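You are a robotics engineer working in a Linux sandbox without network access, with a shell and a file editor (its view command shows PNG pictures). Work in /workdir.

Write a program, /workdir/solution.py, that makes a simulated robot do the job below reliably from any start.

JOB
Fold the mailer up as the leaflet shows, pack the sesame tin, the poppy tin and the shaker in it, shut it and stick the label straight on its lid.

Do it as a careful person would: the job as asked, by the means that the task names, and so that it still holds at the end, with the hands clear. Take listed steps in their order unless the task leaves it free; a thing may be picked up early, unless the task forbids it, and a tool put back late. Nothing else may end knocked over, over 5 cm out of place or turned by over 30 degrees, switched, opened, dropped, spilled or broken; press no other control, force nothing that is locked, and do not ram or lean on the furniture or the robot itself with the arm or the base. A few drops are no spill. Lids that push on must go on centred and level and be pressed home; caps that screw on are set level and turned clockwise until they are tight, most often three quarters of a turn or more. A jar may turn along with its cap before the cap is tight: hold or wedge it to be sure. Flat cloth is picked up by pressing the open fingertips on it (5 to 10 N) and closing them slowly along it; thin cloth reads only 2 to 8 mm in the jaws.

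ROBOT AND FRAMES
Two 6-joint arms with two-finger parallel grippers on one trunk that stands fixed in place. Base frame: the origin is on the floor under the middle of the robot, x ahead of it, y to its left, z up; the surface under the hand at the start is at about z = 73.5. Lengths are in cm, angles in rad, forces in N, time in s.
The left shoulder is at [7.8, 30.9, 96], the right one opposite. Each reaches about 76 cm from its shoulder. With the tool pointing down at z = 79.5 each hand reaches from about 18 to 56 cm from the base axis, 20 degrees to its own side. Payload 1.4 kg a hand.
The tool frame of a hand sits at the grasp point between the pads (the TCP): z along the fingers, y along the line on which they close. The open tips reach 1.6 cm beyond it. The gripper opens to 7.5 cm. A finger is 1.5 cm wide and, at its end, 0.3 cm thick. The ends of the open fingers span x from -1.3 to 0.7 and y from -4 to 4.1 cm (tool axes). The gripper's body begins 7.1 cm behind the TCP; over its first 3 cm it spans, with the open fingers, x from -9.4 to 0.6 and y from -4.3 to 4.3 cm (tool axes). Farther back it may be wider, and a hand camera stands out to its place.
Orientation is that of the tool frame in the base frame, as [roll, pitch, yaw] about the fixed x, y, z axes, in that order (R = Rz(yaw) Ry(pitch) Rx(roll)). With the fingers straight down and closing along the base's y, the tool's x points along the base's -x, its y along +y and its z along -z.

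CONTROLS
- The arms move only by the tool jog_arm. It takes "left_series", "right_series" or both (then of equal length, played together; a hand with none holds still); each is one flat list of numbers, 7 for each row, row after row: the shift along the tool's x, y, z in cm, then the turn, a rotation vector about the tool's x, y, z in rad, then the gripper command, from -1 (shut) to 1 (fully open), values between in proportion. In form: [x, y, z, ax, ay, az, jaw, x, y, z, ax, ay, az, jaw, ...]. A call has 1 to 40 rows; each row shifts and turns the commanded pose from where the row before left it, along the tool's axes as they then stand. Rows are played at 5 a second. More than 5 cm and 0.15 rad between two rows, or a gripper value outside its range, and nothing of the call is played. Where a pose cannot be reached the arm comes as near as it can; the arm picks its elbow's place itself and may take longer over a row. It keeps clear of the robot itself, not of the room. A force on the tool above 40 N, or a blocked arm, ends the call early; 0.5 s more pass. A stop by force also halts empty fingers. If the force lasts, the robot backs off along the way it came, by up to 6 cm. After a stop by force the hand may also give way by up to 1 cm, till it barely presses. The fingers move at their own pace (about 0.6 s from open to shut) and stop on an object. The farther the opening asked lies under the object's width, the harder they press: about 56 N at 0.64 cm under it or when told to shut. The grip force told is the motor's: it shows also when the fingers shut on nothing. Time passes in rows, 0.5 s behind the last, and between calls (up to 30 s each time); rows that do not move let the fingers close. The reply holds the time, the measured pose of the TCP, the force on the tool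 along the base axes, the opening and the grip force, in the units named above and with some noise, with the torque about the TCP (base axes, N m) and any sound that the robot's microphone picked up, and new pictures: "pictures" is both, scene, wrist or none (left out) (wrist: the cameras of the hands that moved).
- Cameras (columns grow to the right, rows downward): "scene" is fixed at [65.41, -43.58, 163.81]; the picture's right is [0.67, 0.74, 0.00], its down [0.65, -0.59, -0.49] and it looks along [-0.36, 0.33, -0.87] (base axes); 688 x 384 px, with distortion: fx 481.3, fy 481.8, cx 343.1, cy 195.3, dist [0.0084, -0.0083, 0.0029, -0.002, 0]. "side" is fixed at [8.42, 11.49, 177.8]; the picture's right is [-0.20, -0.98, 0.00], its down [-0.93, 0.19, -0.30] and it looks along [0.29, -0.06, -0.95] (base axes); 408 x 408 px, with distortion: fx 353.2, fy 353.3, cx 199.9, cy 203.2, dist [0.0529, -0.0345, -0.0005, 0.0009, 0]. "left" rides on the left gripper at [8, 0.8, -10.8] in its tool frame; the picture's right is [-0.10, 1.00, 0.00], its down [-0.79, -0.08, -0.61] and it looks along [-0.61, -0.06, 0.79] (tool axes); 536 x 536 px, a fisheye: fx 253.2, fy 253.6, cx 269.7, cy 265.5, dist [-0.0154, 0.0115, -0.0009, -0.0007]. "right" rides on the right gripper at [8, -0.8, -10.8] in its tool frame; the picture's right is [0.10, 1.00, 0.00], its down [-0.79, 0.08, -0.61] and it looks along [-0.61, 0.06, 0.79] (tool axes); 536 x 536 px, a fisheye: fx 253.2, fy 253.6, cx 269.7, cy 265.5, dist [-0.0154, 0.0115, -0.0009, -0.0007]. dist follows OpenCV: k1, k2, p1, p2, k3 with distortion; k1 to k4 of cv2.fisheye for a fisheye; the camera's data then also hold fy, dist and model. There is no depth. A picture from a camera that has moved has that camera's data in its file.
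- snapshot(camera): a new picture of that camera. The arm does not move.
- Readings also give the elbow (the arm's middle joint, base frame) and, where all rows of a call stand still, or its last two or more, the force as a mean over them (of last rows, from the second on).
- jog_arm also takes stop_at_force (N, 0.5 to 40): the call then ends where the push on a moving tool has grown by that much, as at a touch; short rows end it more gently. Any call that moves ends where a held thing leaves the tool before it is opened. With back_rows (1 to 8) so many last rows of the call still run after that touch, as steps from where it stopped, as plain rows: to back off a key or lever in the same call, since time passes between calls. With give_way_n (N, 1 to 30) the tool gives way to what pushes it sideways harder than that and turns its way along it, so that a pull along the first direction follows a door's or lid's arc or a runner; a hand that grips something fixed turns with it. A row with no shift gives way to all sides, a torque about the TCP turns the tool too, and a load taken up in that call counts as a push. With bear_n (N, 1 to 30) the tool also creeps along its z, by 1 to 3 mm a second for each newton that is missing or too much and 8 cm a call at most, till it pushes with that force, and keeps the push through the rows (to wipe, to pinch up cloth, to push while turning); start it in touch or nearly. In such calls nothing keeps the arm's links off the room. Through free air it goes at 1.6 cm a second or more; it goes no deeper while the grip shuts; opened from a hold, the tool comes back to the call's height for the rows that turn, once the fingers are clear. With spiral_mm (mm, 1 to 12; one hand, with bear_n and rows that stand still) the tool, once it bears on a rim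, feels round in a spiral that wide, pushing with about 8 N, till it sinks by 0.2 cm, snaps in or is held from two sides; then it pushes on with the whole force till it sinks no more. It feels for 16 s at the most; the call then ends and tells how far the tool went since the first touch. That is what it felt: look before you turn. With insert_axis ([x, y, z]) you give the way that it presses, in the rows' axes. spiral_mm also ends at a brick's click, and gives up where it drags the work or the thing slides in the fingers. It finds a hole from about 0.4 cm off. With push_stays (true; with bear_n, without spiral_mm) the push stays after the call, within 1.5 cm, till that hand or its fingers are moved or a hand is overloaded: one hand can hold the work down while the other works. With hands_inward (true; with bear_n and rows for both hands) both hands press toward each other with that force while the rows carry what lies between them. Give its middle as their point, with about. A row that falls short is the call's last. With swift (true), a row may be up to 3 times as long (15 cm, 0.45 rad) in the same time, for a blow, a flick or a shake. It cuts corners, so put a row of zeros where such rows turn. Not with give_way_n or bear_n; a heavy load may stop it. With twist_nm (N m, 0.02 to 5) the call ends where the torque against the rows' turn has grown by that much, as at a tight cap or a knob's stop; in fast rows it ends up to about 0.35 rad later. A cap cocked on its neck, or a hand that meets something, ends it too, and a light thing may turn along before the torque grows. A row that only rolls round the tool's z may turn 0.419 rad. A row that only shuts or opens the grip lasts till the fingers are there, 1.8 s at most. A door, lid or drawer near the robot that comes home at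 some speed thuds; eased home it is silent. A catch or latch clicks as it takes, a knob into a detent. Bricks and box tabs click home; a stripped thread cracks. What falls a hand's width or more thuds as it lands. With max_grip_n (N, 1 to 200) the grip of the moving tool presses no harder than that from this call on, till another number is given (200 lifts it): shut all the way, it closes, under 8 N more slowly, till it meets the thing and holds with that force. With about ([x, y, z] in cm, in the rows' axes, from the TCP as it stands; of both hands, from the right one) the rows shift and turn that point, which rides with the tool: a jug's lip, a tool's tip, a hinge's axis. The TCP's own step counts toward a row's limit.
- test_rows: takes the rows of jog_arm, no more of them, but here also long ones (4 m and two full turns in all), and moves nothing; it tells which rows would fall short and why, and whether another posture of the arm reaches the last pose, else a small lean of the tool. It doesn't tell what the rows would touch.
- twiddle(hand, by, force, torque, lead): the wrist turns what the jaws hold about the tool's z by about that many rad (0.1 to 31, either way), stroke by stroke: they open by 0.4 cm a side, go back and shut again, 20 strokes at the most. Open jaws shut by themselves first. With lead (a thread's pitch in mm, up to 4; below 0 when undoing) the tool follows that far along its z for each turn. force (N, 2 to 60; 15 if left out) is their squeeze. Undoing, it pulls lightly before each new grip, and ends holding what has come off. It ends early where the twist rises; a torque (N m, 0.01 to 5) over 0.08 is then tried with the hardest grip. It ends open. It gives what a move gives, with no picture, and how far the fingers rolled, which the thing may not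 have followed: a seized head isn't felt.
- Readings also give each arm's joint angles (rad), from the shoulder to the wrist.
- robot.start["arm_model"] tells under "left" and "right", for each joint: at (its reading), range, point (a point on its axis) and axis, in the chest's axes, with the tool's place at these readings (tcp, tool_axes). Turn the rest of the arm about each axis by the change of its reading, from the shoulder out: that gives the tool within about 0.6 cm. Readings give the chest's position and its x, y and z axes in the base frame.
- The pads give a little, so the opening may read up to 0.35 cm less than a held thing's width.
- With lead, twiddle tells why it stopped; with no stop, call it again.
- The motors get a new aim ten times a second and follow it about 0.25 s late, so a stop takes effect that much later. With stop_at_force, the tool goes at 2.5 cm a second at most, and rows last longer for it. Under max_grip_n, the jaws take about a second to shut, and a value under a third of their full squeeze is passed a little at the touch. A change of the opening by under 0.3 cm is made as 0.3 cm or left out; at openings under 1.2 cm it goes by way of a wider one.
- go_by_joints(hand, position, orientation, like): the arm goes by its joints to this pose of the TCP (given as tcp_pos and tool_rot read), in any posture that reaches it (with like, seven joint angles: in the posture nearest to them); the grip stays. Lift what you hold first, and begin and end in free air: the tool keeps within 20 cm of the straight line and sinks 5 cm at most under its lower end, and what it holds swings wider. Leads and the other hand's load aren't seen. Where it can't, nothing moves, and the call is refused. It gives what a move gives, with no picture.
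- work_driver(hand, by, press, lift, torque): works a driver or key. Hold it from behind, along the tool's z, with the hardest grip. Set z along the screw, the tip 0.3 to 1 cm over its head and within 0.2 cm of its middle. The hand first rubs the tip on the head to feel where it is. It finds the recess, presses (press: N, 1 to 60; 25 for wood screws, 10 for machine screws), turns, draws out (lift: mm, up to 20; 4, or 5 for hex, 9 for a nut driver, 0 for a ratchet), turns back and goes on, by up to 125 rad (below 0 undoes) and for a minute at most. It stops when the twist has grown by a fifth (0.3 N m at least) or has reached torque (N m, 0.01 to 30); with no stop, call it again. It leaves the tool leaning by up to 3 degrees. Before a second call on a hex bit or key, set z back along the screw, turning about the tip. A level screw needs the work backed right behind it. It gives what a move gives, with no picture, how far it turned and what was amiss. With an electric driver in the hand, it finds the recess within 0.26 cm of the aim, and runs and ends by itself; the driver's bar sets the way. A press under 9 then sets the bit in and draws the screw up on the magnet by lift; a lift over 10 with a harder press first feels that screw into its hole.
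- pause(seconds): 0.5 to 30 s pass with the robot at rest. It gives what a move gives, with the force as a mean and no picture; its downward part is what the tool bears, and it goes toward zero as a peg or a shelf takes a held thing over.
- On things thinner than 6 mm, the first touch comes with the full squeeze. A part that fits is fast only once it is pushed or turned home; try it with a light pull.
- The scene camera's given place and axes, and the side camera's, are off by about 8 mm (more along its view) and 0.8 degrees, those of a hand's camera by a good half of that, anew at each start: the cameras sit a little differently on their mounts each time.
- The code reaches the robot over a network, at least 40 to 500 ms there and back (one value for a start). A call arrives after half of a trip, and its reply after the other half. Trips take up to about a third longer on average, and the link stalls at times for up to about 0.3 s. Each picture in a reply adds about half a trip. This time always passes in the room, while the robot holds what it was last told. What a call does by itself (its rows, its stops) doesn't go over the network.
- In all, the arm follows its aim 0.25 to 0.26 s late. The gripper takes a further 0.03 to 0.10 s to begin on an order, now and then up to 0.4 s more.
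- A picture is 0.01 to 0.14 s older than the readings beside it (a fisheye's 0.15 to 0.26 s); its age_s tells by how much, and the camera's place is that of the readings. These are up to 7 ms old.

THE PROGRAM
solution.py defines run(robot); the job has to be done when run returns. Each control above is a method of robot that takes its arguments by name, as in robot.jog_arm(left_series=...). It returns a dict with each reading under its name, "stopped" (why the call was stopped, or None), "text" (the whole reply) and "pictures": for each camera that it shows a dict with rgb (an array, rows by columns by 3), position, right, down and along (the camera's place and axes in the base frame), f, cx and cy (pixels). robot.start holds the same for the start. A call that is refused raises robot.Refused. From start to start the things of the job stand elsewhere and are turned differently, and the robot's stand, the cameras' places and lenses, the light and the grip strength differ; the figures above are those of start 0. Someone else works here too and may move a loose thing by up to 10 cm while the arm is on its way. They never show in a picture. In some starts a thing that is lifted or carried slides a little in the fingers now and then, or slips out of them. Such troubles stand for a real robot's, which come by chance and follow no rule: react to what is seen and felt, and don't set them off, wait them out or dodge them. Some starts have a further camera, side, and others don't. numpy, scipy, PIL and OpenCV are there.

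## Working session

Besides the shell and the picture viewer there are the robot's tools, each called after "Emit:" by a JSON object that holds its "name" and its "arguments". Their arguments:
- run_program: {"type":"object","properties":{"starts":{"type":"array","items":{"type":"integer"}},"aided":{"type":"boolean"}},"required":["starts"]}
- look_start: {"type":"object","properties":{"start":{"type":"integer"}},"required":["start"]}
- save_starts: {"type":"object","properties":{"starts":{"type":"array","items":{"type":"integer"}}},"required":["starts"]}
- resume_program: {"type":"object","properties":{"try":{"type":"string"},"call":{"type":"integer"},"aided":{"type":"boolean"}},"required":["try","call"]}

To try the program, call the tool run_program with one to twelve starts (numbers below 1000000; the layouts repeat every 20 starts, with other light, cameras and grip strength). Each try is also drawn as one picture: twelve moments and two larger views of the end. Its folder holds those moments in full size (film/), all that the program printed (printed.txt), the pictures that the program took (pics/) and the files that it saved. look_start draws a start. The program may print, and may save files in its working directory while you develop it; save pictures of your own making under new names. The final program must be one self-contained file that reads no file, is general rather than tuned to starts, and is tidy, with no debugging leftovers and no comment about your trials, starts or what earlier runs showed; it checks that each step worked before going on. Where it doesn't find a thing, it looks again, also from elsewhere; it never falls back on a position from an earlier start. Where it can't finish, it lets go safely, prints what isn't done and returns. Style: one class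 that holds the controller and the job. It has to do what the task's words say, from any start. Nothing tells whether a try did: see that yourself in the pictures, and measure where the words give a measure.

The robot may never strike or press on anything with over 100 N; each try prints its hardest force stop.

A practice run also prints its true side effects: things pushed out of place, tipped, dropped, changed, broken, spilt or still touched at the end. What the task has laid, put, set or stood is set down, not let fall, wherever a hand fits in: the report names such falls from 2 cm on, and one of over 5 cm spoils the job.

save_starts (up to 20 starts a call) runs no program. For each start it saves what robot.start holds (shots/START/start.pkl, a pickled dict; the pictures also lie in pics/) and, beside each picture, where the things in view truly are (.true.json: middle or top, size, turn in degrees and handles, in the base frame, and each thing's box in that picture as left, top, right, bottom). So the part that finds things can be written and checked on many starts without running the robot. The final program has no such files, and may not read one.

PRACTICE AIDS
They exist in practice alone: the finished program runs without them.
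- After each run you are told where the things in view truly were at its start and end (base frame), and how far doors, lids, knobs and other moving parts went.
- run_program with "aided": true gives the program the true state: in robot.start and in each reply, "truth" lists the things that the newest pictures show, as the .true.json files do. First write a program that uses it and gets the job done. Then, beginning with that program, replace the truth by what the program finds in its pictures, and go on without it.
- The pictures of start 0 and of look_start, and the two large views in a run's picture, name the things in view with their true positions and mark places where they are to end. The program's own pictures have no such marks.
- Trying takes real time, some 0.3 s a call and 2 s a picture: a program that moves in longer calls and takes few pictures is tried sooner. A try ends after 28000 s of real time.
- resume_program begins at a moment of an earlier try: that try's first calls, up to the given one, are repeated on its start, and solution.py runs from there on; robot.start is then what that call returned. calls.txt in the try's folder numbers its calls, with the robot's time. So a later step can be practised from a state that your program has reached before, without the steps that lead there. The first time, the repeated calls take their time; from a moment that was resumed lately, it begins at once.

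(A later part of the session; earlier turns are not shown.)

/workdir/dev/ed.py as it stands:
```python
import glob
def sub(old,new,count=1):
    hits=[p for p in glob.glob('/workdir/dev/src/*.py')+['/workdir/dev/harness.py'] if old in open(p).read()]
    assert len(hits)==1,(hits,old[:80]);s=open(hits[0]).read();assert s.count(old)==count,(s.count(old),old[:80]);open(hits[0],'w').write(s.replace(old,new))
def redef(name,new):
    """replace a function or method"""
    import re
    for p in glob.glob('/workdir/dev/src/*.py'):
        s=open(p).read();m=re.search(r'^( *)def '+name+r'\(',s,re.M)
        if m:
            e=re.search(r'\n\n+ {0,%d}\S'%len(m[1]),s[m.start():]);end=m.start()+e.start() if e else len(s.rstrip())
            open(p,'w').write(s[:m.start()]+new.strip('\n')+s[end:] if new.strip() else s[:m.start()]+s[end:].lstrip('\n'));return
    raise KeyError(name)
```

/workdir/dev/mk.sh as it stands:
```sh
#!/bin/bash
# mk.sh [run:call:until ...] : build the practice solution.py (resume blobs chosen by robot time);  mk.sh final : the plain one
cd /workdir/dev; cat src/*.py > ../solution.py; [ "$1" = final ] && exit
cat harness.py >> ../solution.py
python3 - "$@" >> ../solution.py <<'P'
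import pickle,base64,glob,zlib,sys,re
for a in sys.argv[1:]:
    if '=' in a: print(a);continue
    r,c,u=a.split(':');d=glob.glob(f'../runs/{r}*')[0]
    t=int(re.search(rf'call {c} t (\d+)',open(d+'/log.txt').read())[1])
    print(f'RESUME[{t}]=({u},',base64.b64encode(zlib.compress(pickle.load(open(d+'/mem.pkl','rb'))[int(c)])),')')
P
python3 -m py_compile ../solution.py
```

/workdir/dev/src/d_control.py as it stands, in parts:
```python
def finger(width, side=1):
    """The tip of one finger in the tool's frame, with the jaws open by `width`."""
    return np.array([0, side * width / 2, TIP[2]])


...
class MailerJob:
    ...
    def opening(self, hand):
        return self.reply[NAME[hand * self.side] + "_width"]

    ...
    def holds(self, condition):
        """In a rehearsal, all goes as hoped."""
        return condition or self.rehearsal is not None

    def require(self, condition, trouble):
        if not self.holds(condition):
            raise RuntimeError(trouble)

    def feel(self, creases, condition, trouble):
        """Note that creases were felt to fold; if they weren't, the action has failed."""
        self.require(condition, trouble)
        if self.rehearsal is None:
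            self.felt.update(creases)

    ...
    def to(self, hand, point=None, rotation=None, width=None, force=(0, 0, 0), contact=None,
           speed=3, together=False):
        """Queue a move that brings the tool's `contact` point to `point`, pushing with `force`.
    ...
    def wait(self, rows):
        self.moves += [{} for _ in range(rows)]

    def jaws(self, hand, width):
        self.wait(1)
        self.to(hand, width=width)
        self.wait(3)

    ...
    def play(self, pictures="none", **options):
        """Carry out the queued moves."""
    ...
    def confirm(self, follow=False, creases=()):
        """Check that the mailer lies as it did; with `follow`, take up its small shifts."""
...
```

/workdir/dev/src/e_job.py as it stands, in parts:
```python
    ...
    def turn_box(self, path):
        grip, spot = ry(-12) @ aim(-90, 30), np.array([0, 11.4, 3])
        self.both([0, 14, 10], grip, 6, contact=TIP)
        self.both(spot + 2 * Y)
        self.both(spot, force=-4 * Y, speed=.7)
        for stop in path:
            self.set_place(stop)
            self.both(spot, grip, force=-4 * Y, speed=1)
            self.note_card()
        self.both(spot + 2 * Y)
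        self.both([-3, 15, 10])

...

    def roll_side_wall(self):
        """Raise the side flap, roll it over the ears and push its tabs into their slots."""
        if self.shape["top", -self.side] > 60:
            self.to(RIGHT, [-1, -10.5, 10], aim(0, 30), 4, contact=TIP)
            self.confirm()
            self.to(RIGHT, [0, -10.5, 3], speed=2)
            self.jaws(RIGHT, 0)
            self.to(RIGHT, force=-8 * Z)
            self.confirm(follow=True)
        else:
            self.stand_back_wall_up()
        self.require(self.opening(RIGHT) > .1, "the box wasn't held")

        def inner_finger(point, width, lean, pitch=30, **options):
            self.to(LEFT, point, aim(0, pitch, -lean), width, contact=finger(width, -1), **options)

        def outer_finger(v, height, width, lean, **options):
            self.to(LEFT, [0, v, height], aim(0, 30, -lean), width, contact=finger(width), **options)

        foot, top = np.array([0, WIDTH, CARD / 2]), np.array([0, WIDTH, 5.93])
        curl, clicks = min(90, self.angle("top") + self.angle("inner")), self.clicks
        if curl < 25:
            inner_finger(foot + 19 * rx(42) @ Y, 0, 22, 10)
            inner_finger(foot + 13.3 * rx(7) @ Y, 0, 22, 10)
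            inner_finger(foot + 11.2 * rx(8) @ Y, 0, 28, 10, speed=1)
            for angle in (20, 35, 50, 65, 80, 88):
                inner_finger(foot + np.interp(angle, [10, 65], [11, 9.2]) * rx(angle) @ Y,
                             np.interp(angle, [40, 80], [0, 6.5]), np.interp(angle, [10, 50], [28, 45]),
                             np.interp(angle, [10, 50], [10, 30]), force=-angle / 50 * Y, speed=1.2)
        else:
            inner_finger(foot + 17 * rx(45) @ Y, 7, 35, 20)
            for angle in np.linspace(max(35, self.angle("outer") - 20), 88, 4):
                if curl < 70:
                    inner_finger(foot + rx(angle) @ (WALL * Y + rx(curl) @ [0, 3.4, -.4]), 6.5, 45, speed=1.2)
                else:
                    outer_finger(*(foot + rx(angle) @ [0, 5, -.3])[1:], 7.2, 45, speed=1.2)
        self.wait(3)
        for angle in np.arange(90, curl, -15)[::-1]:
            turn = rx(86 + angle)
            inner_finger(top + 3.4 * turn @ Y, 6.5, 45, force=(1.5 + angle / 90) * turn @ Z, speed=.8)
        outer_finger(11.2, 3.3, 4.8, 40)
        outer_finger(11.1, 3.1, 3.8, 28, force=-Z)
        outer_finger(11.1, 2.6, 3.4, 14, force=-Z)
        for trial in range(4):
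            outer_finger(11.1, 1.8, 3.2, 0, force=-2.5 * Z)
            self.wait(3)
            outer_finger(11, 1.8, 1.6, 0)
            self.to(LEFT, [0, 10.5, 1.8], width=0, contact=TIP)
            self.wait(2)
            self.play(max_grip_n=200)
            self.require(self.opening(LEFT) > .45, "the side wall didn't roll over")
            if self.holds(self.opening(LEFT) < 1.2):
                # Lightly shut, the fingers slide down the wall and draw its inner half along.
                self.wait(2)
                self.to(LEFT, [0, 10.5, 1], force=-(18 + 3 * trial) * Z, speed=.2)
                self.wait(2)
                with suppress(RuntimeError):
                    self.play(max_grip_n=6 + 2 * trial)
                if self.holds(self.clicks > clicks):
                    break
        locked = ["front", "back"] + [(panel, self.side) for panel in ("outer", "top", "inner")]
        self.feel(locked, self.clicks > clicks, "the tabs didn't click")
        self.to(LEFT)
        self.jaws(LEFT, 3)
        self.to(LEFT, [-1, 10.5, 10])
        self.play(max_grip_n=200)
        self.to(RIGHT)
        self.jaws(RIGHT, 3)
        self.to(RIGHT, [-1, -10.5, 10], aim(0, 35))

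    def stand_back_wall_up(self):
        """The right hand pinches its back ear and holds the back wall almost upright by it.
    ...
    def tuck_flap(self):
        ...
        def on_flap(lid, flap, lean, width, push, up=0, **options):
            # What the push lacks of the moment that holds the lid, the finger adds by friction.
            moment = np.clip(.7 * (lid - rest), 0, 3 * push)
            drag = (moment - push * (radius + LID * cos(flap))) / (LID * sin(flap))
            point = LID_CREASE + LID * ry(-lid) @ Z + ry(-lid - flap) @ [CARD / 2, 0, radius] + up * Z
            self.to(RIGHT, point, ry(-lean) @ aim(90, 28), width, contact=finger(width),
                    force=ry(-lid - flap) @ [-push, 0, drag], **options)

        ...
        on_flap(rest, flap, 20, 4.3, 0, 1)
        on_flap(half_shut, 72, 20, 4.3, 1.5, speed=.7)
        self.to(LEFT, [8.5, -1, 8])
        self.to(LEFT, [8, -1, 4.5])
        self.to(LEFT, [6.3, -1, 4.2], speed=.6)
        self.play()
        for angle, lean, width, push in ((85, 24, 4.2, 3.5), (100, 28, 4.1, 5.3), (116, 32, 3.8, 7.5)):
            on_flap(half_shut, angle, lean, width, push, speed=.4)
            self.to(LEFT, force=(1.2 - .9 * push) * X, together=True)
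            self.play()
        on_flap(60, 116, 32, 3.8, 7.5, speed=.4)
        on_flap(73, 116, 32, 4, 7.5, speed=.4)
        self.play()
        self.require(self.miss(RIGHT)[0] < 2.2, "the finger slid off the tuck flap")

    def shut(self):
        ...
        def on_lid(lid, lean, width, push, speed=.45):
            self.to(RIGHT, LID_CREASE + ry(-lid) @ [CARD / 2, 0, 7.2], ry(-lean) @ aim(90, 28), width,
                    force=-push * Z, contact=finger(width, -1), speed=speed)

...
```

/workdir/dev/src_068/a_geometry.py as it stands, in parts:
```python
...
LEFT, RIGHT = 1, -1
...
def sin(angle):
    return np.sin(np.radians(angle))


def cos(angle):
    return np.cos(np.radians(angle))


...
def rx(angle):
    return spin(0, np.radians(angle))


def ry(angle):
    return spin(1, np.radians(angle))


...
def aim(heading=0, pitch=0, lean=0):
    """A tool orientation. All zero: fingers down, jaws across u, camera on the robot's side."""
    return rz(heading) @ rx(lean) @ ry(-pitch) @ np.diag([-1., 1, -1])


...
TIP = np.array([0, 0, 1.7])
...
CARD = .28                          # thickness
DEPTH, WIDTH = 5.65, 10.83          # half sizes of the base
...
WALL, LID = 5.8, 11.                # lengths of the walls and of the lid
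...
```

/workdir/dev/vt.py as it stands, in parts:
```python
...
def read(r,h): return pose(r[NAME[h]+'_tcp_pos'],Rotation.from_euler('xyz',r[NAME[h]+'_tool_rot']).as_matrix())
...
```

```bash
cd /workdir/dev; cat > p.py <<'E'
from ed import *
sub("""            self.to(RIGHT, point, ry(-lean) @ aim(90, 28), width, contact=finger(width),
                    force=ry(-lid - flap) @ [-push, 0, drag], **options)""","""            self.to(RIGHT, point, ry(-lean) @ aim(90, 28), width, contact=finger(width),
                    force=self.stiffness * ry(-lid - flap) @ [-push, 0, drag], **options)""")
sub("force=(1.2 - .9 * push) * X","force=(1.2 - .9 * push * self.stiffness) * X")
sub("""                    force=-push * Z, contact=finger(width, -1), speed=speed)""","""                    force=-push * self.stiffness * Z, contact=finger(width, -1), speed=speed)""")
sub("""        grip, spot = ry(-12) @ aim(-90, 30), np.array([0, 11.4, 3])""","""        grip, spot = ry(-12) @ aim(-90, 30 if self.shape["lid"] > 80 else 46), np.array([0, 11.4, 3])""")
redef('roll_side_wall','''
    def roll_side_wall(self):
        """Raise the side flap, roll it over the ears and push its tabs into their slots."""
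        self.clicks = 0
        if self.shape["top", -self.side] > 60:
            self.to(RIGHT, [-1, -10.5, 10], aim(0, 30), 4, contact=TIP)
            self.confirm()
            self.to(RIGHT, [0, -10.5, 3], speed=2)
            self.jaws(RIGHT, 0)
            self.to(RIGHT, force=-8 * Z)
            self.confirm(follow=True)
        else:
            self.stand_back_wall_up()
        self.require(self.opening(RIGHT) > .1, "the box wasn't held")
        self.curl_side_flap()
        try:
            self.seat_tabs()
        except RuntimeError:
            if not self.clicks:
                raise
        locked = ["front", "back"] + [(panel, self.side) for panel in ("outer", "top", "inner")]
        self.feel(locked, self.clicks, "the tabs didn't click")
        self.to(LEFT)
        self.jaws(LEFT, 3)
        self.to(LEFT, [-1, 10.5, 10])
        self.play(max_grip_n=200)
        self.to(RIGHT)
        self.jaws(RIGHT, 3)
        self.to(RIGHT, [-1, -10.5, 10], aim(0, 35))

    def outer_finger(self, v, height, width, lean, **options):
        self.to(LEFT, [0, v, height], aim(0, 30, -lean), width, contact=finger(width), **options)

    def curl_side_flap(self):
        """One fingertip raises the side flap and turns its inner half down; the other backs it."""
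        def inner_finger(point, width, lean, pitch=30, **options):
            self.to(LEFT, point, aim(0, pitch, -lean), width, contact=finger(width, -1), **options)

        foot, top = np.array([0, WIDTH, CARD / 2]), np.array([0, WIDTH, 5.93])
        curl = min(90, self.angle("top") + self.angle("inner"))
        if curl < 25:
            inner_finger(foot + 19 * rx(42) @ Y, 0, 22, 10)
            inner_finger(foot + 13.3 * rx(7) @ Y, 0, 22, 10)
            inner_finger(foot + 11.2 * rx(8) @ Y, 0, 28, 10, speed=1)
            for angle in (20, 35, 50, 65, 80, 88):
                inner_finger(foot + np.interp(angle, [10, 65], [11, 9.2]) * rx(angle) @ Y,
                             np.interp(angle, [40, 80], [0, 6.5]), np.interp(angle, [10, 50], [28, 45]),
                             np.interp(angle, [10, 50], [10, 30]), force=-angle / 50 * Y, speed=1.2)
        else:
            inner_finger(foot + 17 * rx(45) @ Y, 7, 35, 20)
            for angle in np.linspace(max(35, self.angle("outer") - 20), 88, 4):
                if curl < 70:
                    inner_finger(foot + rx(angle) @ (WALL * Y + rx(curl) @ [0, 3.4, -.4]), 6.5, 45, speed=1.2)
                else:
                    self.outer_finger(*(foot + rx(angle) @ [0, 5, -.3])[1:], 7.2, 45, speed=1.2)
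        self.wait(3)
        for angle in np.arange(90, curl, -15)[::-1]:
            turn = rx(86 + angle)
            inner_finger(top + 3.4 * turn @ Y, 6.5, 45, force=(1.5 + angle / 90) * turn @ Z, speed=.8)
        self.outer_finger(11.2, 3.3, 4.8, 40)
        self.outer_finger(11.1, 3.1, 3.8, 28, force=-Z)
        self.outer_finger(11.1, 2.6, 3.4, 14, force=-Z)

    def seat_tabs(self):
        """Squeeze the rolled wall and, lightly shut, slide down it till its tabs click."""
        for trial in range(4):
            self.outer_finger(11.1, 1.8, 3.2, 0, force=-2.5 * Z)
            self.wait(3)
            self.outer_finger(11, 1.8, 1.6, 0)
            self.to(LEFT, [0, 10.5, 1.8], width=0, contact=TIP)
            self.wait(2)
            self.play(max_grip_n=200)
            self.require(self.opening(LEFT) > .45, "the side wall didn't roll over")
            if self.holds(self.opening(LEFT) < 1.2):
                self.wait(2)
                self.to(LEFT, [0, 10.5, 1], force=-(18 + 3 * trial) * Z, speed=.2)
                self.wait(2)
                with suppress(RuntimeError):
                    self.play(max_grip_n=6 + 2 * trial)
                if self.holds(self.clicks):
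                    return
''')
E
python3 p.py; ./mk.sh 068_start71:60:6 068_start43:120:15 068_start70:143:16 "FINE=('crease_front','take_label')"
```

```text
(no output)
```

Emit:
{"name": "resume_program", "arguments": {"try": "068_start71", "call": 60, "aided": true}}

```text
start 71: the program ran to its end; ended at 324 s after 23 calls; force stops 0; side effects: none; picture: runs/069_start71/film.png
truly, at the start (base frame, cm): mailer middle [24.5, 4.5, 73.6], turned -80.0 degrees; sesame tin middle [56.9, 20.1, 74.7], turned 72.0 degrees; mailer inside top [24.9, 4.5, 73.8], turned -80.0 degrees; poppy tin middle [43.6, 28.6, 74.7], turned 134.0 degrees; shaker middle [30.6, 40.0, 75.2], turned -170.0 degrees; label middle [38.5, -21.4, 81.0], turned -128.0 degrees; mailer right outer wall middle [26.8, -9.1, 73.6], turned to 0.0 degrees (shut 90.0, open 0.0); mailer right back ear middle [34.9, -6.9, 73.6], turned to 0.0 degrees (shut 90.0, open 0.0); mailer back wall middle [32.9, 5.9, 73.6], turned to -0.0 degrees (shut 90.0, open 0.0); mailer right wall top middle [27.3, -12.3, 73.6], turned to 0.0 degrees (shut 90.0, open 0.0); mailer right front ear middle [18.3, -9.7, 73.6], turned to -0.0 degrees (shut 90.0, open 0.0); mailer front wall middle [16.1, 3.0, 73.6], turned to -0.0 degrees (shut 90.0, open 0.0); mailer right inner wall middle [27.8, -15.4, 73.6], turned to 0.0 degrees (shut 90.0, open 0.0); mailer right lid wing middle [43.2, -4.4, 73.6], turned to 0.0 degrees (shut 90.0, open 0.0); mailer lid middle [41.2, 7.3, 73.6], turned to -0.0 degrees (shut 90.0, open 0.0); mailer left inner wall middle [21.1, 24.3, 73.6], turned to 0.0 degrees (shut 90.0, open 0.0)
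truly, at the end (base frame, cm): mailer middle [37.7, 5.6, 73.6], turned -106.0 degrees; sesame tin middle [53.7, 49.4, 74.7], turned 105.0 degrees; mailer inside top [38.1, 5.5, 73.8], turned -106.0 degrees; poppy tin middle [43.3, 49.2, 74.7], turned 164.0 degrees; shaker middle [33.2, 49.4, 75.2], turned -157.0 degrees; label middle [38.5, -21.4, 81.0], turned -128.0 degrees; mailer left front ear middle [35.1, 19.7, 76.4], turned to -18.9 degrees (shut 90.0, open 0.0); mailer right inner wall middle [32.1, -13.8, 73.7], turned to 0.0 degrees (shut 90.0, open 0.0); mailer right wall top middle [33.0, -10.7, 73.7], turned to 0.7 degrees (shut 90.0, open 0.0); mailer right back ear middle [40.6, -6.1, 77.4], turned to 90.9 degrees (shut 90.0, open 0.0); mailer right front ear middle [27.9, -4.9, 76.4], turned to -18.9 degrees (shut 90.0, open 0.0); mailer right outer wall middle [33.9, -7.6, 73.7], turned to 0.0 degrees (shut 90.0, open 0.0); mailer right lid wing middle [47.9, -9.7, 81.4], turned to 0.9 degrees (shut 90.0, open 0.0); label feeder middle [41.5, -23.7, 77.2], turned -128.0 degrees; mailer left inner wall middle [43.3, 25.0, 73.7], turned to -0.0 degrees (shut 90.0, open 0.0); mailer left wall top middle [42.4, 21.9, 73.7], turned to 0.5 degrees (shut 90.0, open 0.0)
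truly, parts that move: mailer right outer wall turns from 90 (shut) to 0 (open) degrees: 0 at the start, 0 to 0.4 on the way, 0 at the end; mailer right back ear turns from 90 (shut) to 0 (open) degrees: 0 at the start, 0 to 91.3 on the way, 90.9 at the end; mailer back wall turns from 90 (shut) to 0 (open) degrees: -0 at the start, -0 to 92.4 on the way, 43.1 at the end; mailer right wall top turns from 90 (shut) to 0 (open) degrees: 0 at the start, 0 to 0.8 on the way, 0.7 at the end; mailer right front ear turns from 90 (shut) to 0 (open) degrees: -0 at the start, -42.1 to 0.1 on the way, -18.9 at the end; mailer front wall turns from 90 (shut) to 0 (open) degrees: -0 at the start, -0 to 152.7 on the way, 89.4 at the end; mailer right inner wall turns from 90 (shut) to 0 (open) degrees: 0 at the start, 0 to 0.1 on the way, 0 at the end; mailer right lid wing turns from 90 (shut) to 0 (open) degrees: 0 at the start, 0 to 1 on the way, 0.9 at the end
```

```bash
cd /workdir/dev; cut -c1-230 ../runs/069_start71/log.txt | sed 's/ [ps][a-z]*=([^)]*)//g; s/  */ /g'
```

```text
== 5 crease the front wall call 60 t 273 0
 PLACE [ 34. 6. -12.] 0.0 [8.7 4.5 5.9 3. 2. 9. 9. 9. 6. 9. ]
61 confirm l [-1.2 12.5 2.7] e [-0.2 0. -0.1] w 0.0 r [ -1.2 -12.6 2.7] e [-0.2 -0.1 -0. ] w 0.0
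 SEE 307 0.75 [33.8 8.4 -2.2] err [ 0.1 -0.1 -0.2]
62 act l [-5. 19.4 14.3] e [0.2 0.1 0.3] w 7.0 r [ 3.3 -19.6 14.1] e [0.1 0.1 0.1] w 7.0 M=(34.1,6.4,-11,0)
 SEE 456 0.96 [ 34.3 6.4 -10.4] err [0.2 0. 0.6]
 PLACE [ 34.3 6.4 -10.4] 0.0 [9. 4.3 4.6 3.8 1.5 9. 9. 9. 6.3 9. ]
63 confirm l [-4.6 19.1 14.3] e [0.2 0.1 0.3] w 7.0 r [-8.4 -1.6 8.9] e [ 0. -0.1 -0.2] w 5.1 BW=43
 SEE 338 0.82 [ 34.3 6.4 -10.3] err [0.2 0. 0.7]
64 to r [-8.3 2.7 3. ] e [0. 0.2 0. ] w 5.1
65 confirm l [-5.6 19.1 14.3] e [0.2 0.1 0.3] w 7.0 r [-6.7 3.1 4.1] e [0.3 0.6 0.4] w 0.2 FW=83 M=(34.6,6.7,-11,3)
 SEE 274 0.7 [ 34.9 6.8 -10.6] err [0.3 0.1 0.4]
66 to r [-6.1 2.4 3.6] e [-0.4 -0.1 -0.2] w 0.2 FW=91 M=(34.7,6.4,-11,1)
67 to r [-5.1 2.4 3.1] e [-0.7 -0.1 -0.5] w 0.2 FW=112 M=(34.8,6.4,-10,0)
68 to r [-4.4 2.3 2.6] e [-0.9 -0.2 -0.5] w 0.2 FW=126
69 confirm l [-6.2 18.6 14.3] e [0.2 0.1 0.3] w 7.0 r [-4.6 2.5 2.1] e [-0.7 -0. -0.4] w 0.2 FW=139 LFE=-5 M=(35.4,6.4,-10,0) RFE=-5
 SEE 320 0.82 [35.5 6.5 -9.9] err [0.1 0.1 0.1]
70 to l [-6.6 9.1 6.9] e [-0.3 0.1 -0.1] w 0.0
71 to l [-3.3 9.2 4.1] e [ 0.3 0.2 -0. ] w 0.0
72 to l [-2.7 9.1 3.5] e [0.1 0.1 0. ] w 0.0
73 crease_front l [-1.6 9. 3.3] e [ 1.1 0. -0. ] w 0.0 r [-3.2 2.8 2.1] e [ 0.3 0.1 -0.4] w 0.2 LFE=-7 M=(36.3,6,-12,0) RFE=-7
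74 to l [-1.4 9. 3.1] e [1. 0. 0.2] w 0.0 r [-3.3 2.5 2.1] e [ 0.3 -0.2 -0.4] w 2.5 FW=142 LFE=-11 RFE=-11
75 to r [-0.9 1.5 4.2] e [-0.3 -1. -1.5] w 2.5 FW=144 LFE=-16 M=(36.6,6.1,-12,0) RFE=-16
76 crease_front r [-3. -8.1 11.9] e [-0. -0.1 -0.1] w 2.5 FW=146 LFE=-20 RFE=-20
77 crease_front l [-0.7 9.1 2.3] e [1.1 0.1 0.3] w 0.0 FW=153 LFE=-42 RFE=-42
78 to l [-2.7 9.3 2.8] e [ 0.1 0.3 -0.6] w 0.0 FW=130 LFE=-19 RFE=-19
79 to l [-3.7 9.2 3.8] e [ 0.4 0.2 -0.4] w 0.0 FW=95 M=(37.7,5.6,-16,1)
80 to l [-6. 9.1 4.5] e [0.1 0.1 0. ] w 0.0 FW=90 M=(37.7,5.6,-16,0)
81 to l [-8.4 9.2 4.3] e [0. 0.2 0.1] w 0.0
82 crease_front l [-8. 15.1 10.2] e [0. 0.1 0.2] w 0.0
83 act l [-6. 19.3 14. ] e [-0. 0. 0.] w 7.0 r [ 1. -20. 14.1] e [0.1 0.1 0.1] w 7.0
 SEE 507 0.96 [ 37.9 5.7 -15.9] err [0.2 0.1 0.1] LFE=-18~1/-19 RFE=-17~2/-19
== END 83 324 85
```

Emit:
{"name": "resume_program", "arguments": {"try": "068_start43", "call": 120, "aided": true}}

```text
start 43: the program ran to its end; ended at 714 s after 32 calls; force stops 1, the hardest at 40 N; side effects: none; picture: runs/070_start43/film.png
truly, at the start (base frame, cm): mailer middle [28.7, -6.7, 73.6], turned -89.0 degrees; sesame tin middle [53.0, 17.8, 74.7], turned 170.0 degrees; mailer inside top [29.1, -6.7, 73.8], turned -89.0 degrees; poppy tin middle [34.5, 28.9, 74.7], turned 106.0 degrees; shaker middle [47.1, 31.3, 75.2], turned 161.0 degrees; label middle [49.4, -38.8, 81.0], turned -71.0 degrees; mailer front wall middle [20.2, -6.9, 73.6], turned to -0.0 degrees (shut 90.0, open 0.0); mailer back wall middle [37.3, -6.5, 73.6], turned to -0.0 degrees (shut 90.0, open 0.0); mailer right outer wall middle [29.0, -20.5, 73.6], turned to 0.0 degrees (shut 90.0, open 0.0); mailer right front ear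 middle [20.6, -19.9, 73.6], turned to -0.0 degrees (shut 90.0, open 0.0); mailer right back ear middle [37.4, -19.5, 73.6], turned to 0.0 degrees (shut 90.0, open 0.0); mailer right wall top middle [29.1, -23.7, 73.6], turned to 0.0 degrees (shut 90.0, open 0.0); mailer left outer wall middle [28.4, 7.0, 73.6], turned to 0.0 degrees (shut 90.0, open 0.0); mailer left front ear middle [20.0, 6.1, 73.6], turned to -0.0 degrees (shut 90.0, open 0.0); mailer right inner wall middle [29.1, -26.9, 73.6], turned to 0.0 degrees (shut 90.0, open 0.0); mailer left back ear middle [36.8, 6.4, 73.6], turned to 0.0 degrees (shut 90.0, open 0.0)
truly, at the end (base frame, cm): mailer middle [36.8, 4.8, 73.6], turned -78.0 degrees; sesame tin middle [39.1, -0.8, 75.0], turned 111.0 degrees; mailer inside top [37.2, 4.9, 73.8], turned -78.0 degrees; poppy tin middle [38.1, 5.3, 75.0], turned 29.0 degrees; shaker middle [36.0, 10.7, 75.5], turned 80.0 degrees; label middle [49.4, -38.8, 81.0], turned -71.0 degrees; mailer right wall top middle [39.0, -5.5, 79.5], turned to 80.3 degrees (shut 90.0, open 0.0); mailer left wall top middle [34.7, 15.1, 79.5], turned to 83.1 degrees (shut 90.0, open 0.0); mailer right front ear middle [35.9, -6.2, 76.5], turned to 89.5 degrees (shut 90.0, open 0.0); mailer right outer wall middle [39.1, -5.8, 76.6], turned to 89.6 degrees (shut 90.0, open 0.0); mailer right inner wall middle [38.9, -5.2, 76.7], turned to 98.9 degrees (shut 90.0, open 0.0); mailer right lid wing middle [38.8, -4.3, 77.1], turned to 100.3 degrees (shut 90.0, open 0.0); mailer left back ear middle [37.7, 15.7, 76.4], turned to 89.5 degrees (shut 90.0, open 0.0); mailer left outer wall middle [34.6, 15.4, 76.6], turned to 89.6 degrees (shut 90.0, open 0.0); mailer left inner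 wall middle [34.8, 14.7, 76.7], turned to 96.1 degrees (shut 90.0, open 0.0); mailer left lid wing middle [35.0, 13.8, 77.2], turned to 103.1 degrees (shut 90.0, open 0.0)
truly, parts that move: mailer front wall turns from 90 (shut) to 0 (open) degrees: -0 at the start, -0 to 150.6 on the way, 89.1 at the end; mailer back wall turns from 90 (shut) to 0 (open) degrees: -0 at the start, -0 to 92.4 on the way, 91.3 at the end; mailer right outer wall turns from 90 (shut) to 0 (open) degrees: 0 at the start, 0 to 90.3 on the way, 89.6 at the end; mailer right front ear turns from 90 (shut) to 0 (open) degrees: -0 at the start, -34 to 172.1 on the way, 89.5 at the end; mailer right back ear turns from 90 (shut) to 0 (open) degrees: 0 at the start, 0 to 93.5 on the way, 89.5 at the end; mailer right wall top turns from 90 (shut) to 0 (open) degrees: 0 at the start, 0 to 93.4 on the way, 80.3 at the end; mailer left outer wall turns from 90 (shut) to 0 (open) degrees: 0 at the start, 0 to 90.3 on the way, 89.6 at the end; mailer left front ear turns from 90 (shut) to 0 (open) degrees: -0 at the start, -34 to 172.1 on the way, 89.5 at the end
While trying to shut the lid: a move was refused: row 1 steps farther than a row can; nothing moved
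```

Emit:
{"name": "resume_program", "arguments": {"try": "068_start70", "call": 143, "aided": true}}

```text
start 70: the program ran to its end; ended at 757 s after 20 calls; force stops 1, the hardest at 40 N; side effects: none; picture: runs/071_start70/film.png
truly, at the start (base frame, cm): mailer middle [35.1, -11.0, 73.6], turned -76.0 degrees; sesame tin middle [51.0, 29.3, 74.7], turned -170.0 degrees; mailer inside top [35.5, -10.9, 73.8], turned -76.0 degrees; poppy tin middle [57.1, 15.7, 74.7], turned 38.0 degrees; shaker middle [40.4, 22.3, 75.2], turned -137.0 degrees; label middle [35.4, -40.6, 81.0], turned -105.0 degrees; mailer right outer wall middle [38.5, -24.3, 73.6], turned to 0.0 degrees (shut 90.0, open 0.0); mailer right front ear middle [30.1, -25.6, 73.6], turned to -0.0 degrees (shut 90.0, open 0.0); mailer front wall middle [26.8, -13.1, 73.6], turned to 0.0 degrees (shut 90.0, open 0.0); mailer right wall top middle [39.3, -27.4, 73.6], turned to 0.0 degrees (shut 90.0, open 0.0); mailer right back ear middle [46.5, -21.5, 73.6], turned to 0.0 degrees (shut 90.0, open 0.0); mailer back wall middle [43.4, -8.9, 73.6], turned to -0.0 degrees (shut 90.0, open 0.0); mailer right inner wall middle [40.1, -30.5, 73.6], turned to 0.0 degrees (shut 90.0, open 0.0); mailer right lid wing middle [54.5, -18.3, 73.6], turned to 0.0 degrees (shut 90.0, open 0.0); label feeder middle [39.1, -41.6, 77.2], turned -105.0 degrees; mailer lid middle [51.5, -6.8, 73.6], turned to -0.0 degrees (shut 90.0, open 0.0)
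truly, at the end (base frame, cm): mailer middle [44.7, 5.4, 73.6], turned -64.0 degrees; sesame tin middle [48.8, 0.2, 75.0], turned 125.0 degrees; mailer inside top [45.1, 5.6, 73.8], turned -64.0 degrees; poppy tin middle [45.7, 6.3, 75.0], turned -11.0 degrees; shaker middle [42.6, 10.7, 75.5], turned 174.0 degrees; label middle [45.4, 3.3, 79.4], turned -63.0 degrees; mailer left wall top middle [40.0, 14.9, 79.5], turned to 83.3 degrees (shut 90.0, open 0.0); mailer left back ear middle [42.8, 16.2, 76.4], turned to 89.5 degrees (shut 90.0, open 0.0); mailer left outer wall middle [39.9, 15.2, 76.6], turned to 89.6 degrees (shut 90.0, open 0.0); mailer left inner wall middle [40.2, 14.5, 76.7], turned to 95.9 degrees (shut 90.0, open 0.0); mailer right front ear middle [46.5, -5.4, 76.4], turned to 89.8 degrees (shut 90.0, open 0.0); mailer left lid wing middle [40.7, 13.7, 77.1], turned to 103.2 degrees (shut 90.0, open 0.0); mailer right wall top middle [49.4, -4.0, 79.5], turned to 82.8 degrees (shut 90.0, open 0.0); mailer left front ear middle [37.2, 13.4, 76.4], turned to 89.7 degrees (shut 90.0, open 0.0); mailer right outer wall middle [49.5, -4.3, 76.6], turned to 89.6 degrees (shut 90.0, open 0.0); mailer right lid wing middle [49.0, -3.1, 77.1], turned to 94.9 degrees (shut 90.0, open 0.0)
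truly, parts that move: mailer right outer wall turns from 90 (shut) to 0 (open) degrees: 0 at the start, 0 to 90 on the way, 89.6 at the end; mailer right front ear turns from 90 (shut) to 0 (open) degrees: -0 at the start, -40 to 172.1 on the way, 89.8 at the end; mailer front wall turns from 90 (shut) to 0 (open) degrees: 0 at the start, 0 to 152.2 on the way, 89.4 at the end; mailer right wall top turns from 90 (shut) to 0 (open) degrees: 0 at the start, 0 to 89.2 on the way, 82.8 at the end; mailer right back ear turns from 90 (shut) to 0 (open) degrees: 0 at the start, 0 to 91.1 on the way, 89.5 at the end; mailer back wall turns from 90 (shut) to 0 (open) degrees: -0 at the start, -0 to 92.4 on the way, 91 at the end; mailer right inner wall turns from 90 (shut) to 0 (open) degrees: 0 at the start, 0 to 110.6 on the way, 96.5 at the end; mailer right lid wing turns from 90 (shut) to 0 (open) degrees: 0 at the start, 0 to 172 on the way, 94.9 at the end
```

```bash
cd /workdir/dev; for r in 070_start43 071_start70; do grep -v PLACE ../runs/$r/log.txt | sed 's/ [ps][a-z]*=([^)]*)//g; s/  */ /g; s/\[ /[/g; s/0\./\./g' | cut -c1-260; done
```

```text
== 13 crease the lid call 120 t 561 0
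121 confirm l [1.2 2.4 13.8] e [-.1 .1 -.2] w 7.0 r [-5.6 -4.9 8.4] e [. .1 -.1] w 4.5
 SEE 340 .73 [42.2 2.9 14. ] err [.2 .3 . ]
122 hold_front r [-6. -2.7 2.8] e [-.4 -.2 -.2] w .2 FW=91 M=(42.2,2.6,15,0)
123 act l [-3.2 19.9 13.9] e [-.2 -.1 -.1] w 7.0 r [-2.9 -2. 14.4] e [.1 . .4] w 7.0 M=(41.5,6,1,0)
 SEE 454 .92 [41.6 6.3 .7] err [.1 .3 -.3] RLW=50~2/50
124 confirm l [-3.6 19.7 13.9] e [-.2 -. -.1] w 7.0 r [-5.4 -4.2 8.3] e [.3 .4 -.1] w 4.5
 SEE 332 .77 [41.6 6.3 .8] err [.1 .3 -.2]
125 hold_front r [-6. -1.8 2.7] e [-.4 .2 -.3] w .2 M=(42.3,6.1,2,0)
126 confirm l [-3.6 19.7 13.9] e [-.2 -. -.1] w 7.0 r [-6. -1.7 2.7] e [-.3 .3 -.3] w .2
 SEE 292 .73 [42.4 6.4 1.9] err [.1 .3 -.1]
127 sweep_wing l [5.7 8.4 11.1] e [.3 1.6 -.2] w .4 LLW=172
128 confirm l [5.5 7.7 11.2] e [.1 .9 -.1] w .3 r [-4.5 -2. 13.8] e [-.5 . -.2] w .0 M=(42.6,5.2,4,0)
 SEE 319 .88 [42.6 5. 3.3] err [-. -.2 -.7] L=3~0/1
129 sweep_wing r [5.4 -7.9 12.9] e [.4 -1.1 -.3] w .5 M=(42.8,5,5,0) RLW=172
130 crease_flap r [5.8 -1.6 2. ] e [.2 .4 .1] w .2 RLW=101
131 crease_flap r [-2. -2.6 11.8] e [-3.6 -.6 -6.8] w 4.5 L=4 M=(43.2,4.9,7,1)
132 crease_flap r [-1.7 -2.8 11. ] e [-3.1 -.8 -6.5] w 4.4 L=2 M=(43.2,4.9,7,0)
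133 crease_flap r [-.6 -3.3 1.9] e [-1.9 -1.3 -5.5] w 4.4
134 crease_flap r [1.1 -3.9 11. ] e [-.6 -1.9 -4.3] w 4.4
135 crease_flap r [1.1 -4. 11. ] e [-.6 -2. -4.3] w 4.4
136 act l [.9 7.5 8.3] e [.1 .5 .1] w .3 r [-9.1 -16. 14.9] e [-.1 -. -.1] w 4.5 BW=91 L=65 M=(43.2,3.7,8,0) TF=56
137 act l [.8 19. 14.9] e [-.2 -. -.1] w 5.0 r [-9.1 -16. 14.9] e [-.1 -. -.1] w 4.5 LLW=104 M=(43.5,3.3,9,0)
138 act l [-2. 2.2 13.8] e [-.2 .1 -.2] w 6.9 r [-4.1 -19.8 14. ] e [. -. -.] w 6.9
 SEE 432 .95 [43.5 3.6 8.3] err [. .3 -.7] L=37~0/65? TF=53~1/56?
== 14 shut the lid call 138 t 648 161
139 act l [-2.9 17.8 12.3] e [.1 .2 .2] w 6.6 r [-3. -17.6 12.1] e [-. .1 . ] w 6.6 M=(41.1,5.9,2,0)
140 act l [-3.2 2.2 13.8] e [-.2 .2 -.2] w 6.9 r [-3. -2.1 13.9] e [. -.1 -.1] w 6.9
 SEE 439 .97 [41.1 6.3 1.3] err [-. .4 -.7]
141 confirm l [9.2 8. 12.1] e [.2 . .1] w .0 r [-4.3 . 18.9] e [.1 . . ] w 4.3 L=35
 SEE 291 .86 [41.2 6.1 1. ] err [.1 .2 -1. ]
142 tuck_flap l [7.9 -.9 4.6] e [1.6 .1 .4] w .0 r [-4.7 -.3 11.9] e [.7 -.3 -.1] w 4.3 L=53 M=(42.8,5.9,3,0) TF=70
143 tuck_flap l [6.8 -.8 4.6] e [.5 .2 .4] w .0 r [-4.5 -1.3 1.7] e [.5 -1.3 -.7] w 4.3 M=(41.8,5.4,8,0) TF=104
144 tuck_flap l [6.7 -.8 4.6] e [.4 .2 .4] w .0 r [-4.5 -1.7 9.6] e [-.2 -1.7 -1.1] w 4.1 L=58 M=(41.6,5.3,9,0) TF=116
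145 tuck_flap !! stopped in row 3 (right hand): the held thing left the tool; the commanded pose is now the measured one [-1.0, 1.3, -.1] [1.1, 4.8, .8] l [8.6 -.9 4.5] e [2.3 .1 .3] w .0 r [-6.1 -2.3 8. ] e [-2.6 -2.3 -2.3] w 3.8 L=73 M=(41.9,5,13,0) TF=102
 FAIL shut the lid a move was refused: row 1 steps farther than a row can; nothing moved
146 let_go l [7.9 18. 13.6] e [-1.4 .2 -.1] w 2.0 r [-7. -18.2 15.6] e [.3 -.4 -.3] w 5.8 M=(4.9,5.1,15,0)
147 act l [-3.7 2. 14.8] e [-1.2 -. .8] w 7.0 r [-3. -2.3 13.9] e [.4 -.4 -.1] w 7.0
 SEE 381 .91 [4.8 5.5 14.5] err [-.1 .4 -.5] L=73~1/73? TF=91~1/102?
148 confirm l [2. 2.9 14.1] e [-.6 .1 .1] w 7.0 r [1.1 -.5 11.1] e [.9 -.5 .4] w 5.5 L=76 M=(41,5.7,14,0) TF=100
 SEE 308 .82 [41. 6. 13.7] err [-. .3 -.3]
149 shut l [2. 2.9 14.1] e [-.6 .1 .1] w 7.0 r [-.6 -.8 8.2] e [.6 -.8 . ] w 5.5 FW=89 L=91 M=(4.1,5.1,14,0) TF=88
150 act r [-4.5 -18.5 18.6] e [-.5 -.5 -.4] w 6.5 M=(36.8,4.8,12,0)
151 act l [1.6 2.4 14.2] e [-.5 .3 .2] w 7.0 r [-7.8 -19. 13.8] e [.1 -.4 -.2] w 6.8
 SEE 418 .98 [37. 5.2 12.5] err [.2 .4 .5] L=94~12/91? TF=85~4/88?
== END 151 714 256
== 15 stick the label on call 143 t 668 0
144 act l [-.7 15.8 1.8] e [-.1 -.1 -.1] w 6.0 r [-5.5 -15.2 1.7] e [-.4 . -.2] w 6.3 M=(44.5,5.8,27,0)
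145 act l [7.4 18.8 14. ] e [-. . -.] w 7.0 r [-12.8 -15.9 14.2] e [-.2 -.1 .2] w 6.9
 SEE 481 1.0 [44.5 5.9 26.8] err [-. .1 -.2]
146 to r [-7.2 -.1 5.8] e [-.2 -.1 -.2] w 3.9
147 search l [-11.4 66.2 6.5] e [-. -. -.] w 7.0 r [-7.3 -.1 5.8] e [-.3 -.1 -.2] w 3.9
 SEE label [35.6 -4.8 -14.8] (35.4, -4.6, 81.0, -15.0, 0)
148 to r [-7.1 -.3 5.8] e [-.3 -.1 -.2] w 3.9
149 to r [-7. -.1 -1.3] e [-.5 -.1 -.1] w 3.9
150 to r [-4.2 -.2 -1.2] e [-.2 -.2 . ] w 3.9
151 to r [-3.7 -.2 .1] e [-.7 -.2 -.4] w 3.9 label=(35.5,-4.6,81.4,-15,0)
152 to r [-3.4 -.3 .3] e [-.4 -.3 -.3] w 2.0 label=(35.5,-4.7,81.6,-15,0)
153 to r [-2.5 -.3 1.3] e [.5 -.3 .5] w .0 label=(35.8,-4.8,82.1,-14,2)
154 to r [-2.6 -.2 3.1] e [. -.2 .1] w .0 label=(35.5,-4.7,83,-15,25)
155 to r [-.5 -.3 6.2] e [-. -.3 .2] w .0 label=(36.6,-41.1,84.9,-14,49)
156 take_label l [-11.8 66. 6.5] e [. . .] w 7.0 r [-.6 -.1 9.2] e [-.1 -.1 .2] w .0 label=(36.6,-41,87.9,-14,50)
157 confirm l [9. 7.1 18.1] e [-. .1 .1] w .0 r [-.1 -2.3 14.7] e [-.3 . -.2] w .0 label=(46.9,5,85.9,27,51)
 SEE 385 .99 [44.4 5.5 27.3] err [-.1 -.3 .3]
158 act l [3.6 -2.4 6.6] e [. -.1 .6] w .0 r [-2.8 -2.3 7.3] e [-.2 -. -.2] w .0 label=(45.6,3.8,8.6,27,2)
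159 act l [1.6 -1.7 6.6] e [-.2 -.1 .6] w .0 r [-1.1 -14.2 12.8] e [-.1 -.2 -.2] w 1.5 M=(44.5,5.6,26,0) label=(45.1,3.5,79.4,27,2)
160 act l [-3.7 -4.1 6.6] e [. -. -.] w .0 r [-1.1 -14.1 12.8] e [-.1 -.1 -.2] w 1.5
161 act l [3.7 -4.2 6.5] e [-. -.1 .5] w .0 r [-1.1 -14.1 12.8] e [-.1 -.1 -.2] w 1.5 M=(44.7,5.5,26,0) label=(45.3,3.4,79.4,27,2)
162 act l [2. 8.1 12.9] e [-. .1 -.1] w .0 r [-1.1 -14.1 12.8] e [-.1 -.1 -.2] w 1.5
163 act l [6.4 19.3 13.9] e [-.1 .1 -.1] w 7.0 r [-12.2 -16.5 13.7] e [-.4 -.1 -.3] w 7.0
 SEE 485 .99 [44.7 5.5 26.1] err [. .1 .1]
 SEE label [.1 45.5 3.6 24.5] [.1 45.6 3.1 27.3] (45.4, 3.3, 79.4, 27.0, 2)
== END 163 757 154
```

```bash
cd /workdir/dev; grep -h "FAIL" ../runs/06[5-8]*/log.txt | sed 's/[0-9.]\+/N/g' | cut -c1-130 | sort | uniq -c | sort -rn; grep -H "left the tool" ../runs/06[5-8]*/log.txt | sed 's/log.txt//; s/!!.*//' | cut -c9-
```

```text
     11   FAIL roll the left side wall the tabs didn't click
      7   FAIL crease the lid a wing didn't fold
      5   FAIL shut the lid the finger slid off the tuck flap
      5   FAIL find the things the blank wasn't seen well enough
      5   FAIL crease the front wall the front wall wasn't pressed down
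      4   FAIL stick the label on the label isn't on its feeder
      4   FAIL pack the poppy tin the poppy tin has moved
      3   FAIL roll the right side wall the tabs didn't click
      3   FAIL roll the right side wall stopped in row N (right hand): the force on the tool passed its limit at N N (the readings are fro
      3   FAIL pack the poppy tin a pose was out of reach
      2   FAIL stick the label on a pose was out of reach
      2   FAIL set the shaker aside the shaker has moved
      2   FAIL set the poppy tin aside the poppy tin has moved
      2   FAIL roll the left side wall the mailer doesn't lie as it should
      1   FAIL shut the lid stopped in row N (right hand): the force on the tool passed its limit at N N (the readings are from after the 
      1   FAIL roll the left side wall the side wall didn't roll over
      1   FAIL roll the left side wall the back wall didn't come upright
      1   FAIL pack the sesame tin the sesame tin has moved
      1   FAIL crease the front wall the front wall was missed
      1   FAIL crease the front wall stopped in row N (right hand): the force on the tool passed its limit at N N (the readings are from a
      1   FAIL crease the front wall stopped in row N (right hand): the arm was blocked; the commanded pose is now the measured one
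      1   FAIL crease the front wall stopped in row N (left hand): the force on the tool passed its limit at N N (the readings are from af
065_start35/:89 roll_side_wall 
065_start43/:167 tuck_flap 
065_start44/:78 roll_side_wall 
068_start73/:83 roll_side_wall 
068_start78/:85 roll_side_wall 
```

```bash
cd /workdir/dev; for f in ../runs/06[5-8]*/log.txt; do grep -A3 "SEE label \[ *[0-9][0-9]\.[0-9 ] .*, 81.0" $f | python3 -c "
import sys,re,numpy as np
t=sys.stdin.read()
m=re.findall(r'\(([-\d., ]+)\)',t)
L=[np.array([float(x) for x in s.split(',')]) for s in m if s.count(',')==4 and float(s.split(',')[2])>76]
if L:
    a=np.radians(L[0][3]);R=np.array([[np.cos(a),np.sin(a)],[-np.sin(a),np.cos(a)]])
    print('$f'[8:19],[(*np.round(R@(l[:2]-L[0][:2]),1).tolist(),round(float(l[2]-81),1),float(l[3]-L[0][3]),float(l[4])) for l in L[1:3] if np.hypot(*(l[:2]-L[0][:2]))<6])
"; done
```

```text
065_start21 [(1.7, 0.1, 6.7, 0.0, 50.0)]
065_start32 [(1.4, -0.1, 6.6, 0.0, 50.0)]
065_start38 [(1.3, -0.1, 6.9, -1.0, 50.0)]
065_start39 [(1.3, -0.1, 6.6, -1.0, 50.0)]
065_start40 [(1.4, -0.1, 6.6, -1.0, 49.0)]
065_start45 [(1.3, -0.2, 6.9, 0.0, 50.0)]
065_start51 [(1.4, 0.0, 7.0, 0.0, 50.0)]
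065_start53 [(0.0, 0.0, 0.0, 0.0, 0.0), (0.0, 0.0, 0.0, 0.0, 0.0)]
067_start44 [(1.1, -0.0, 6.9, 0.0, 49.0)]
067_start47 [(1.5, 0.1, 7.1, -1.0, 50.0)]
067_start54 [(1.3, 0.0, 7.1, 0.0, 50.0)]
067_start56 [(1.6, -0.1, 6.8, 0.0, 49.0)]
067_start57 [(1.2, 0.2, 7.1, 1.0, 50.0)]
067_start66 [(1.6, -0.3, 6.5, 0.0, 49.0)]
067_start69 [(1.5, -0.1, 6.7, 0.0, 49.0)]
068_start35 [(1.5, -0.1, 6.8, 1.0, 49.0)]
068_start60 [(1.6, -0.0, 6.9, -1.0, 49.0)]
068_start61 [(1.2, -0.1, 7.0, 0.0, 50.0)]
068_start62 [(1.6, -0.2, 6.9, 0.0, 49.0)]
068_start65 [(1.3, 0.0, 6.9, 0.0, 50.0)]
068_start70 [(2.4, -0.3, 7.7, 13.0, 61.0), (2.4, -0.2, 7.7, 11.0, 54.0)]
068_start71 [(1.3, 0.4, 6.7, 1.0, 50.0)]
068_start73 [(1.6, 0.2, 6.6, 1.0, 51.0)]
068_start78 [(1.7, 0.1, 6.7, 1.0, 50.0)]
068_start79 [(1.0, 0.0, 7.1, 0.0, 50.0)]
```

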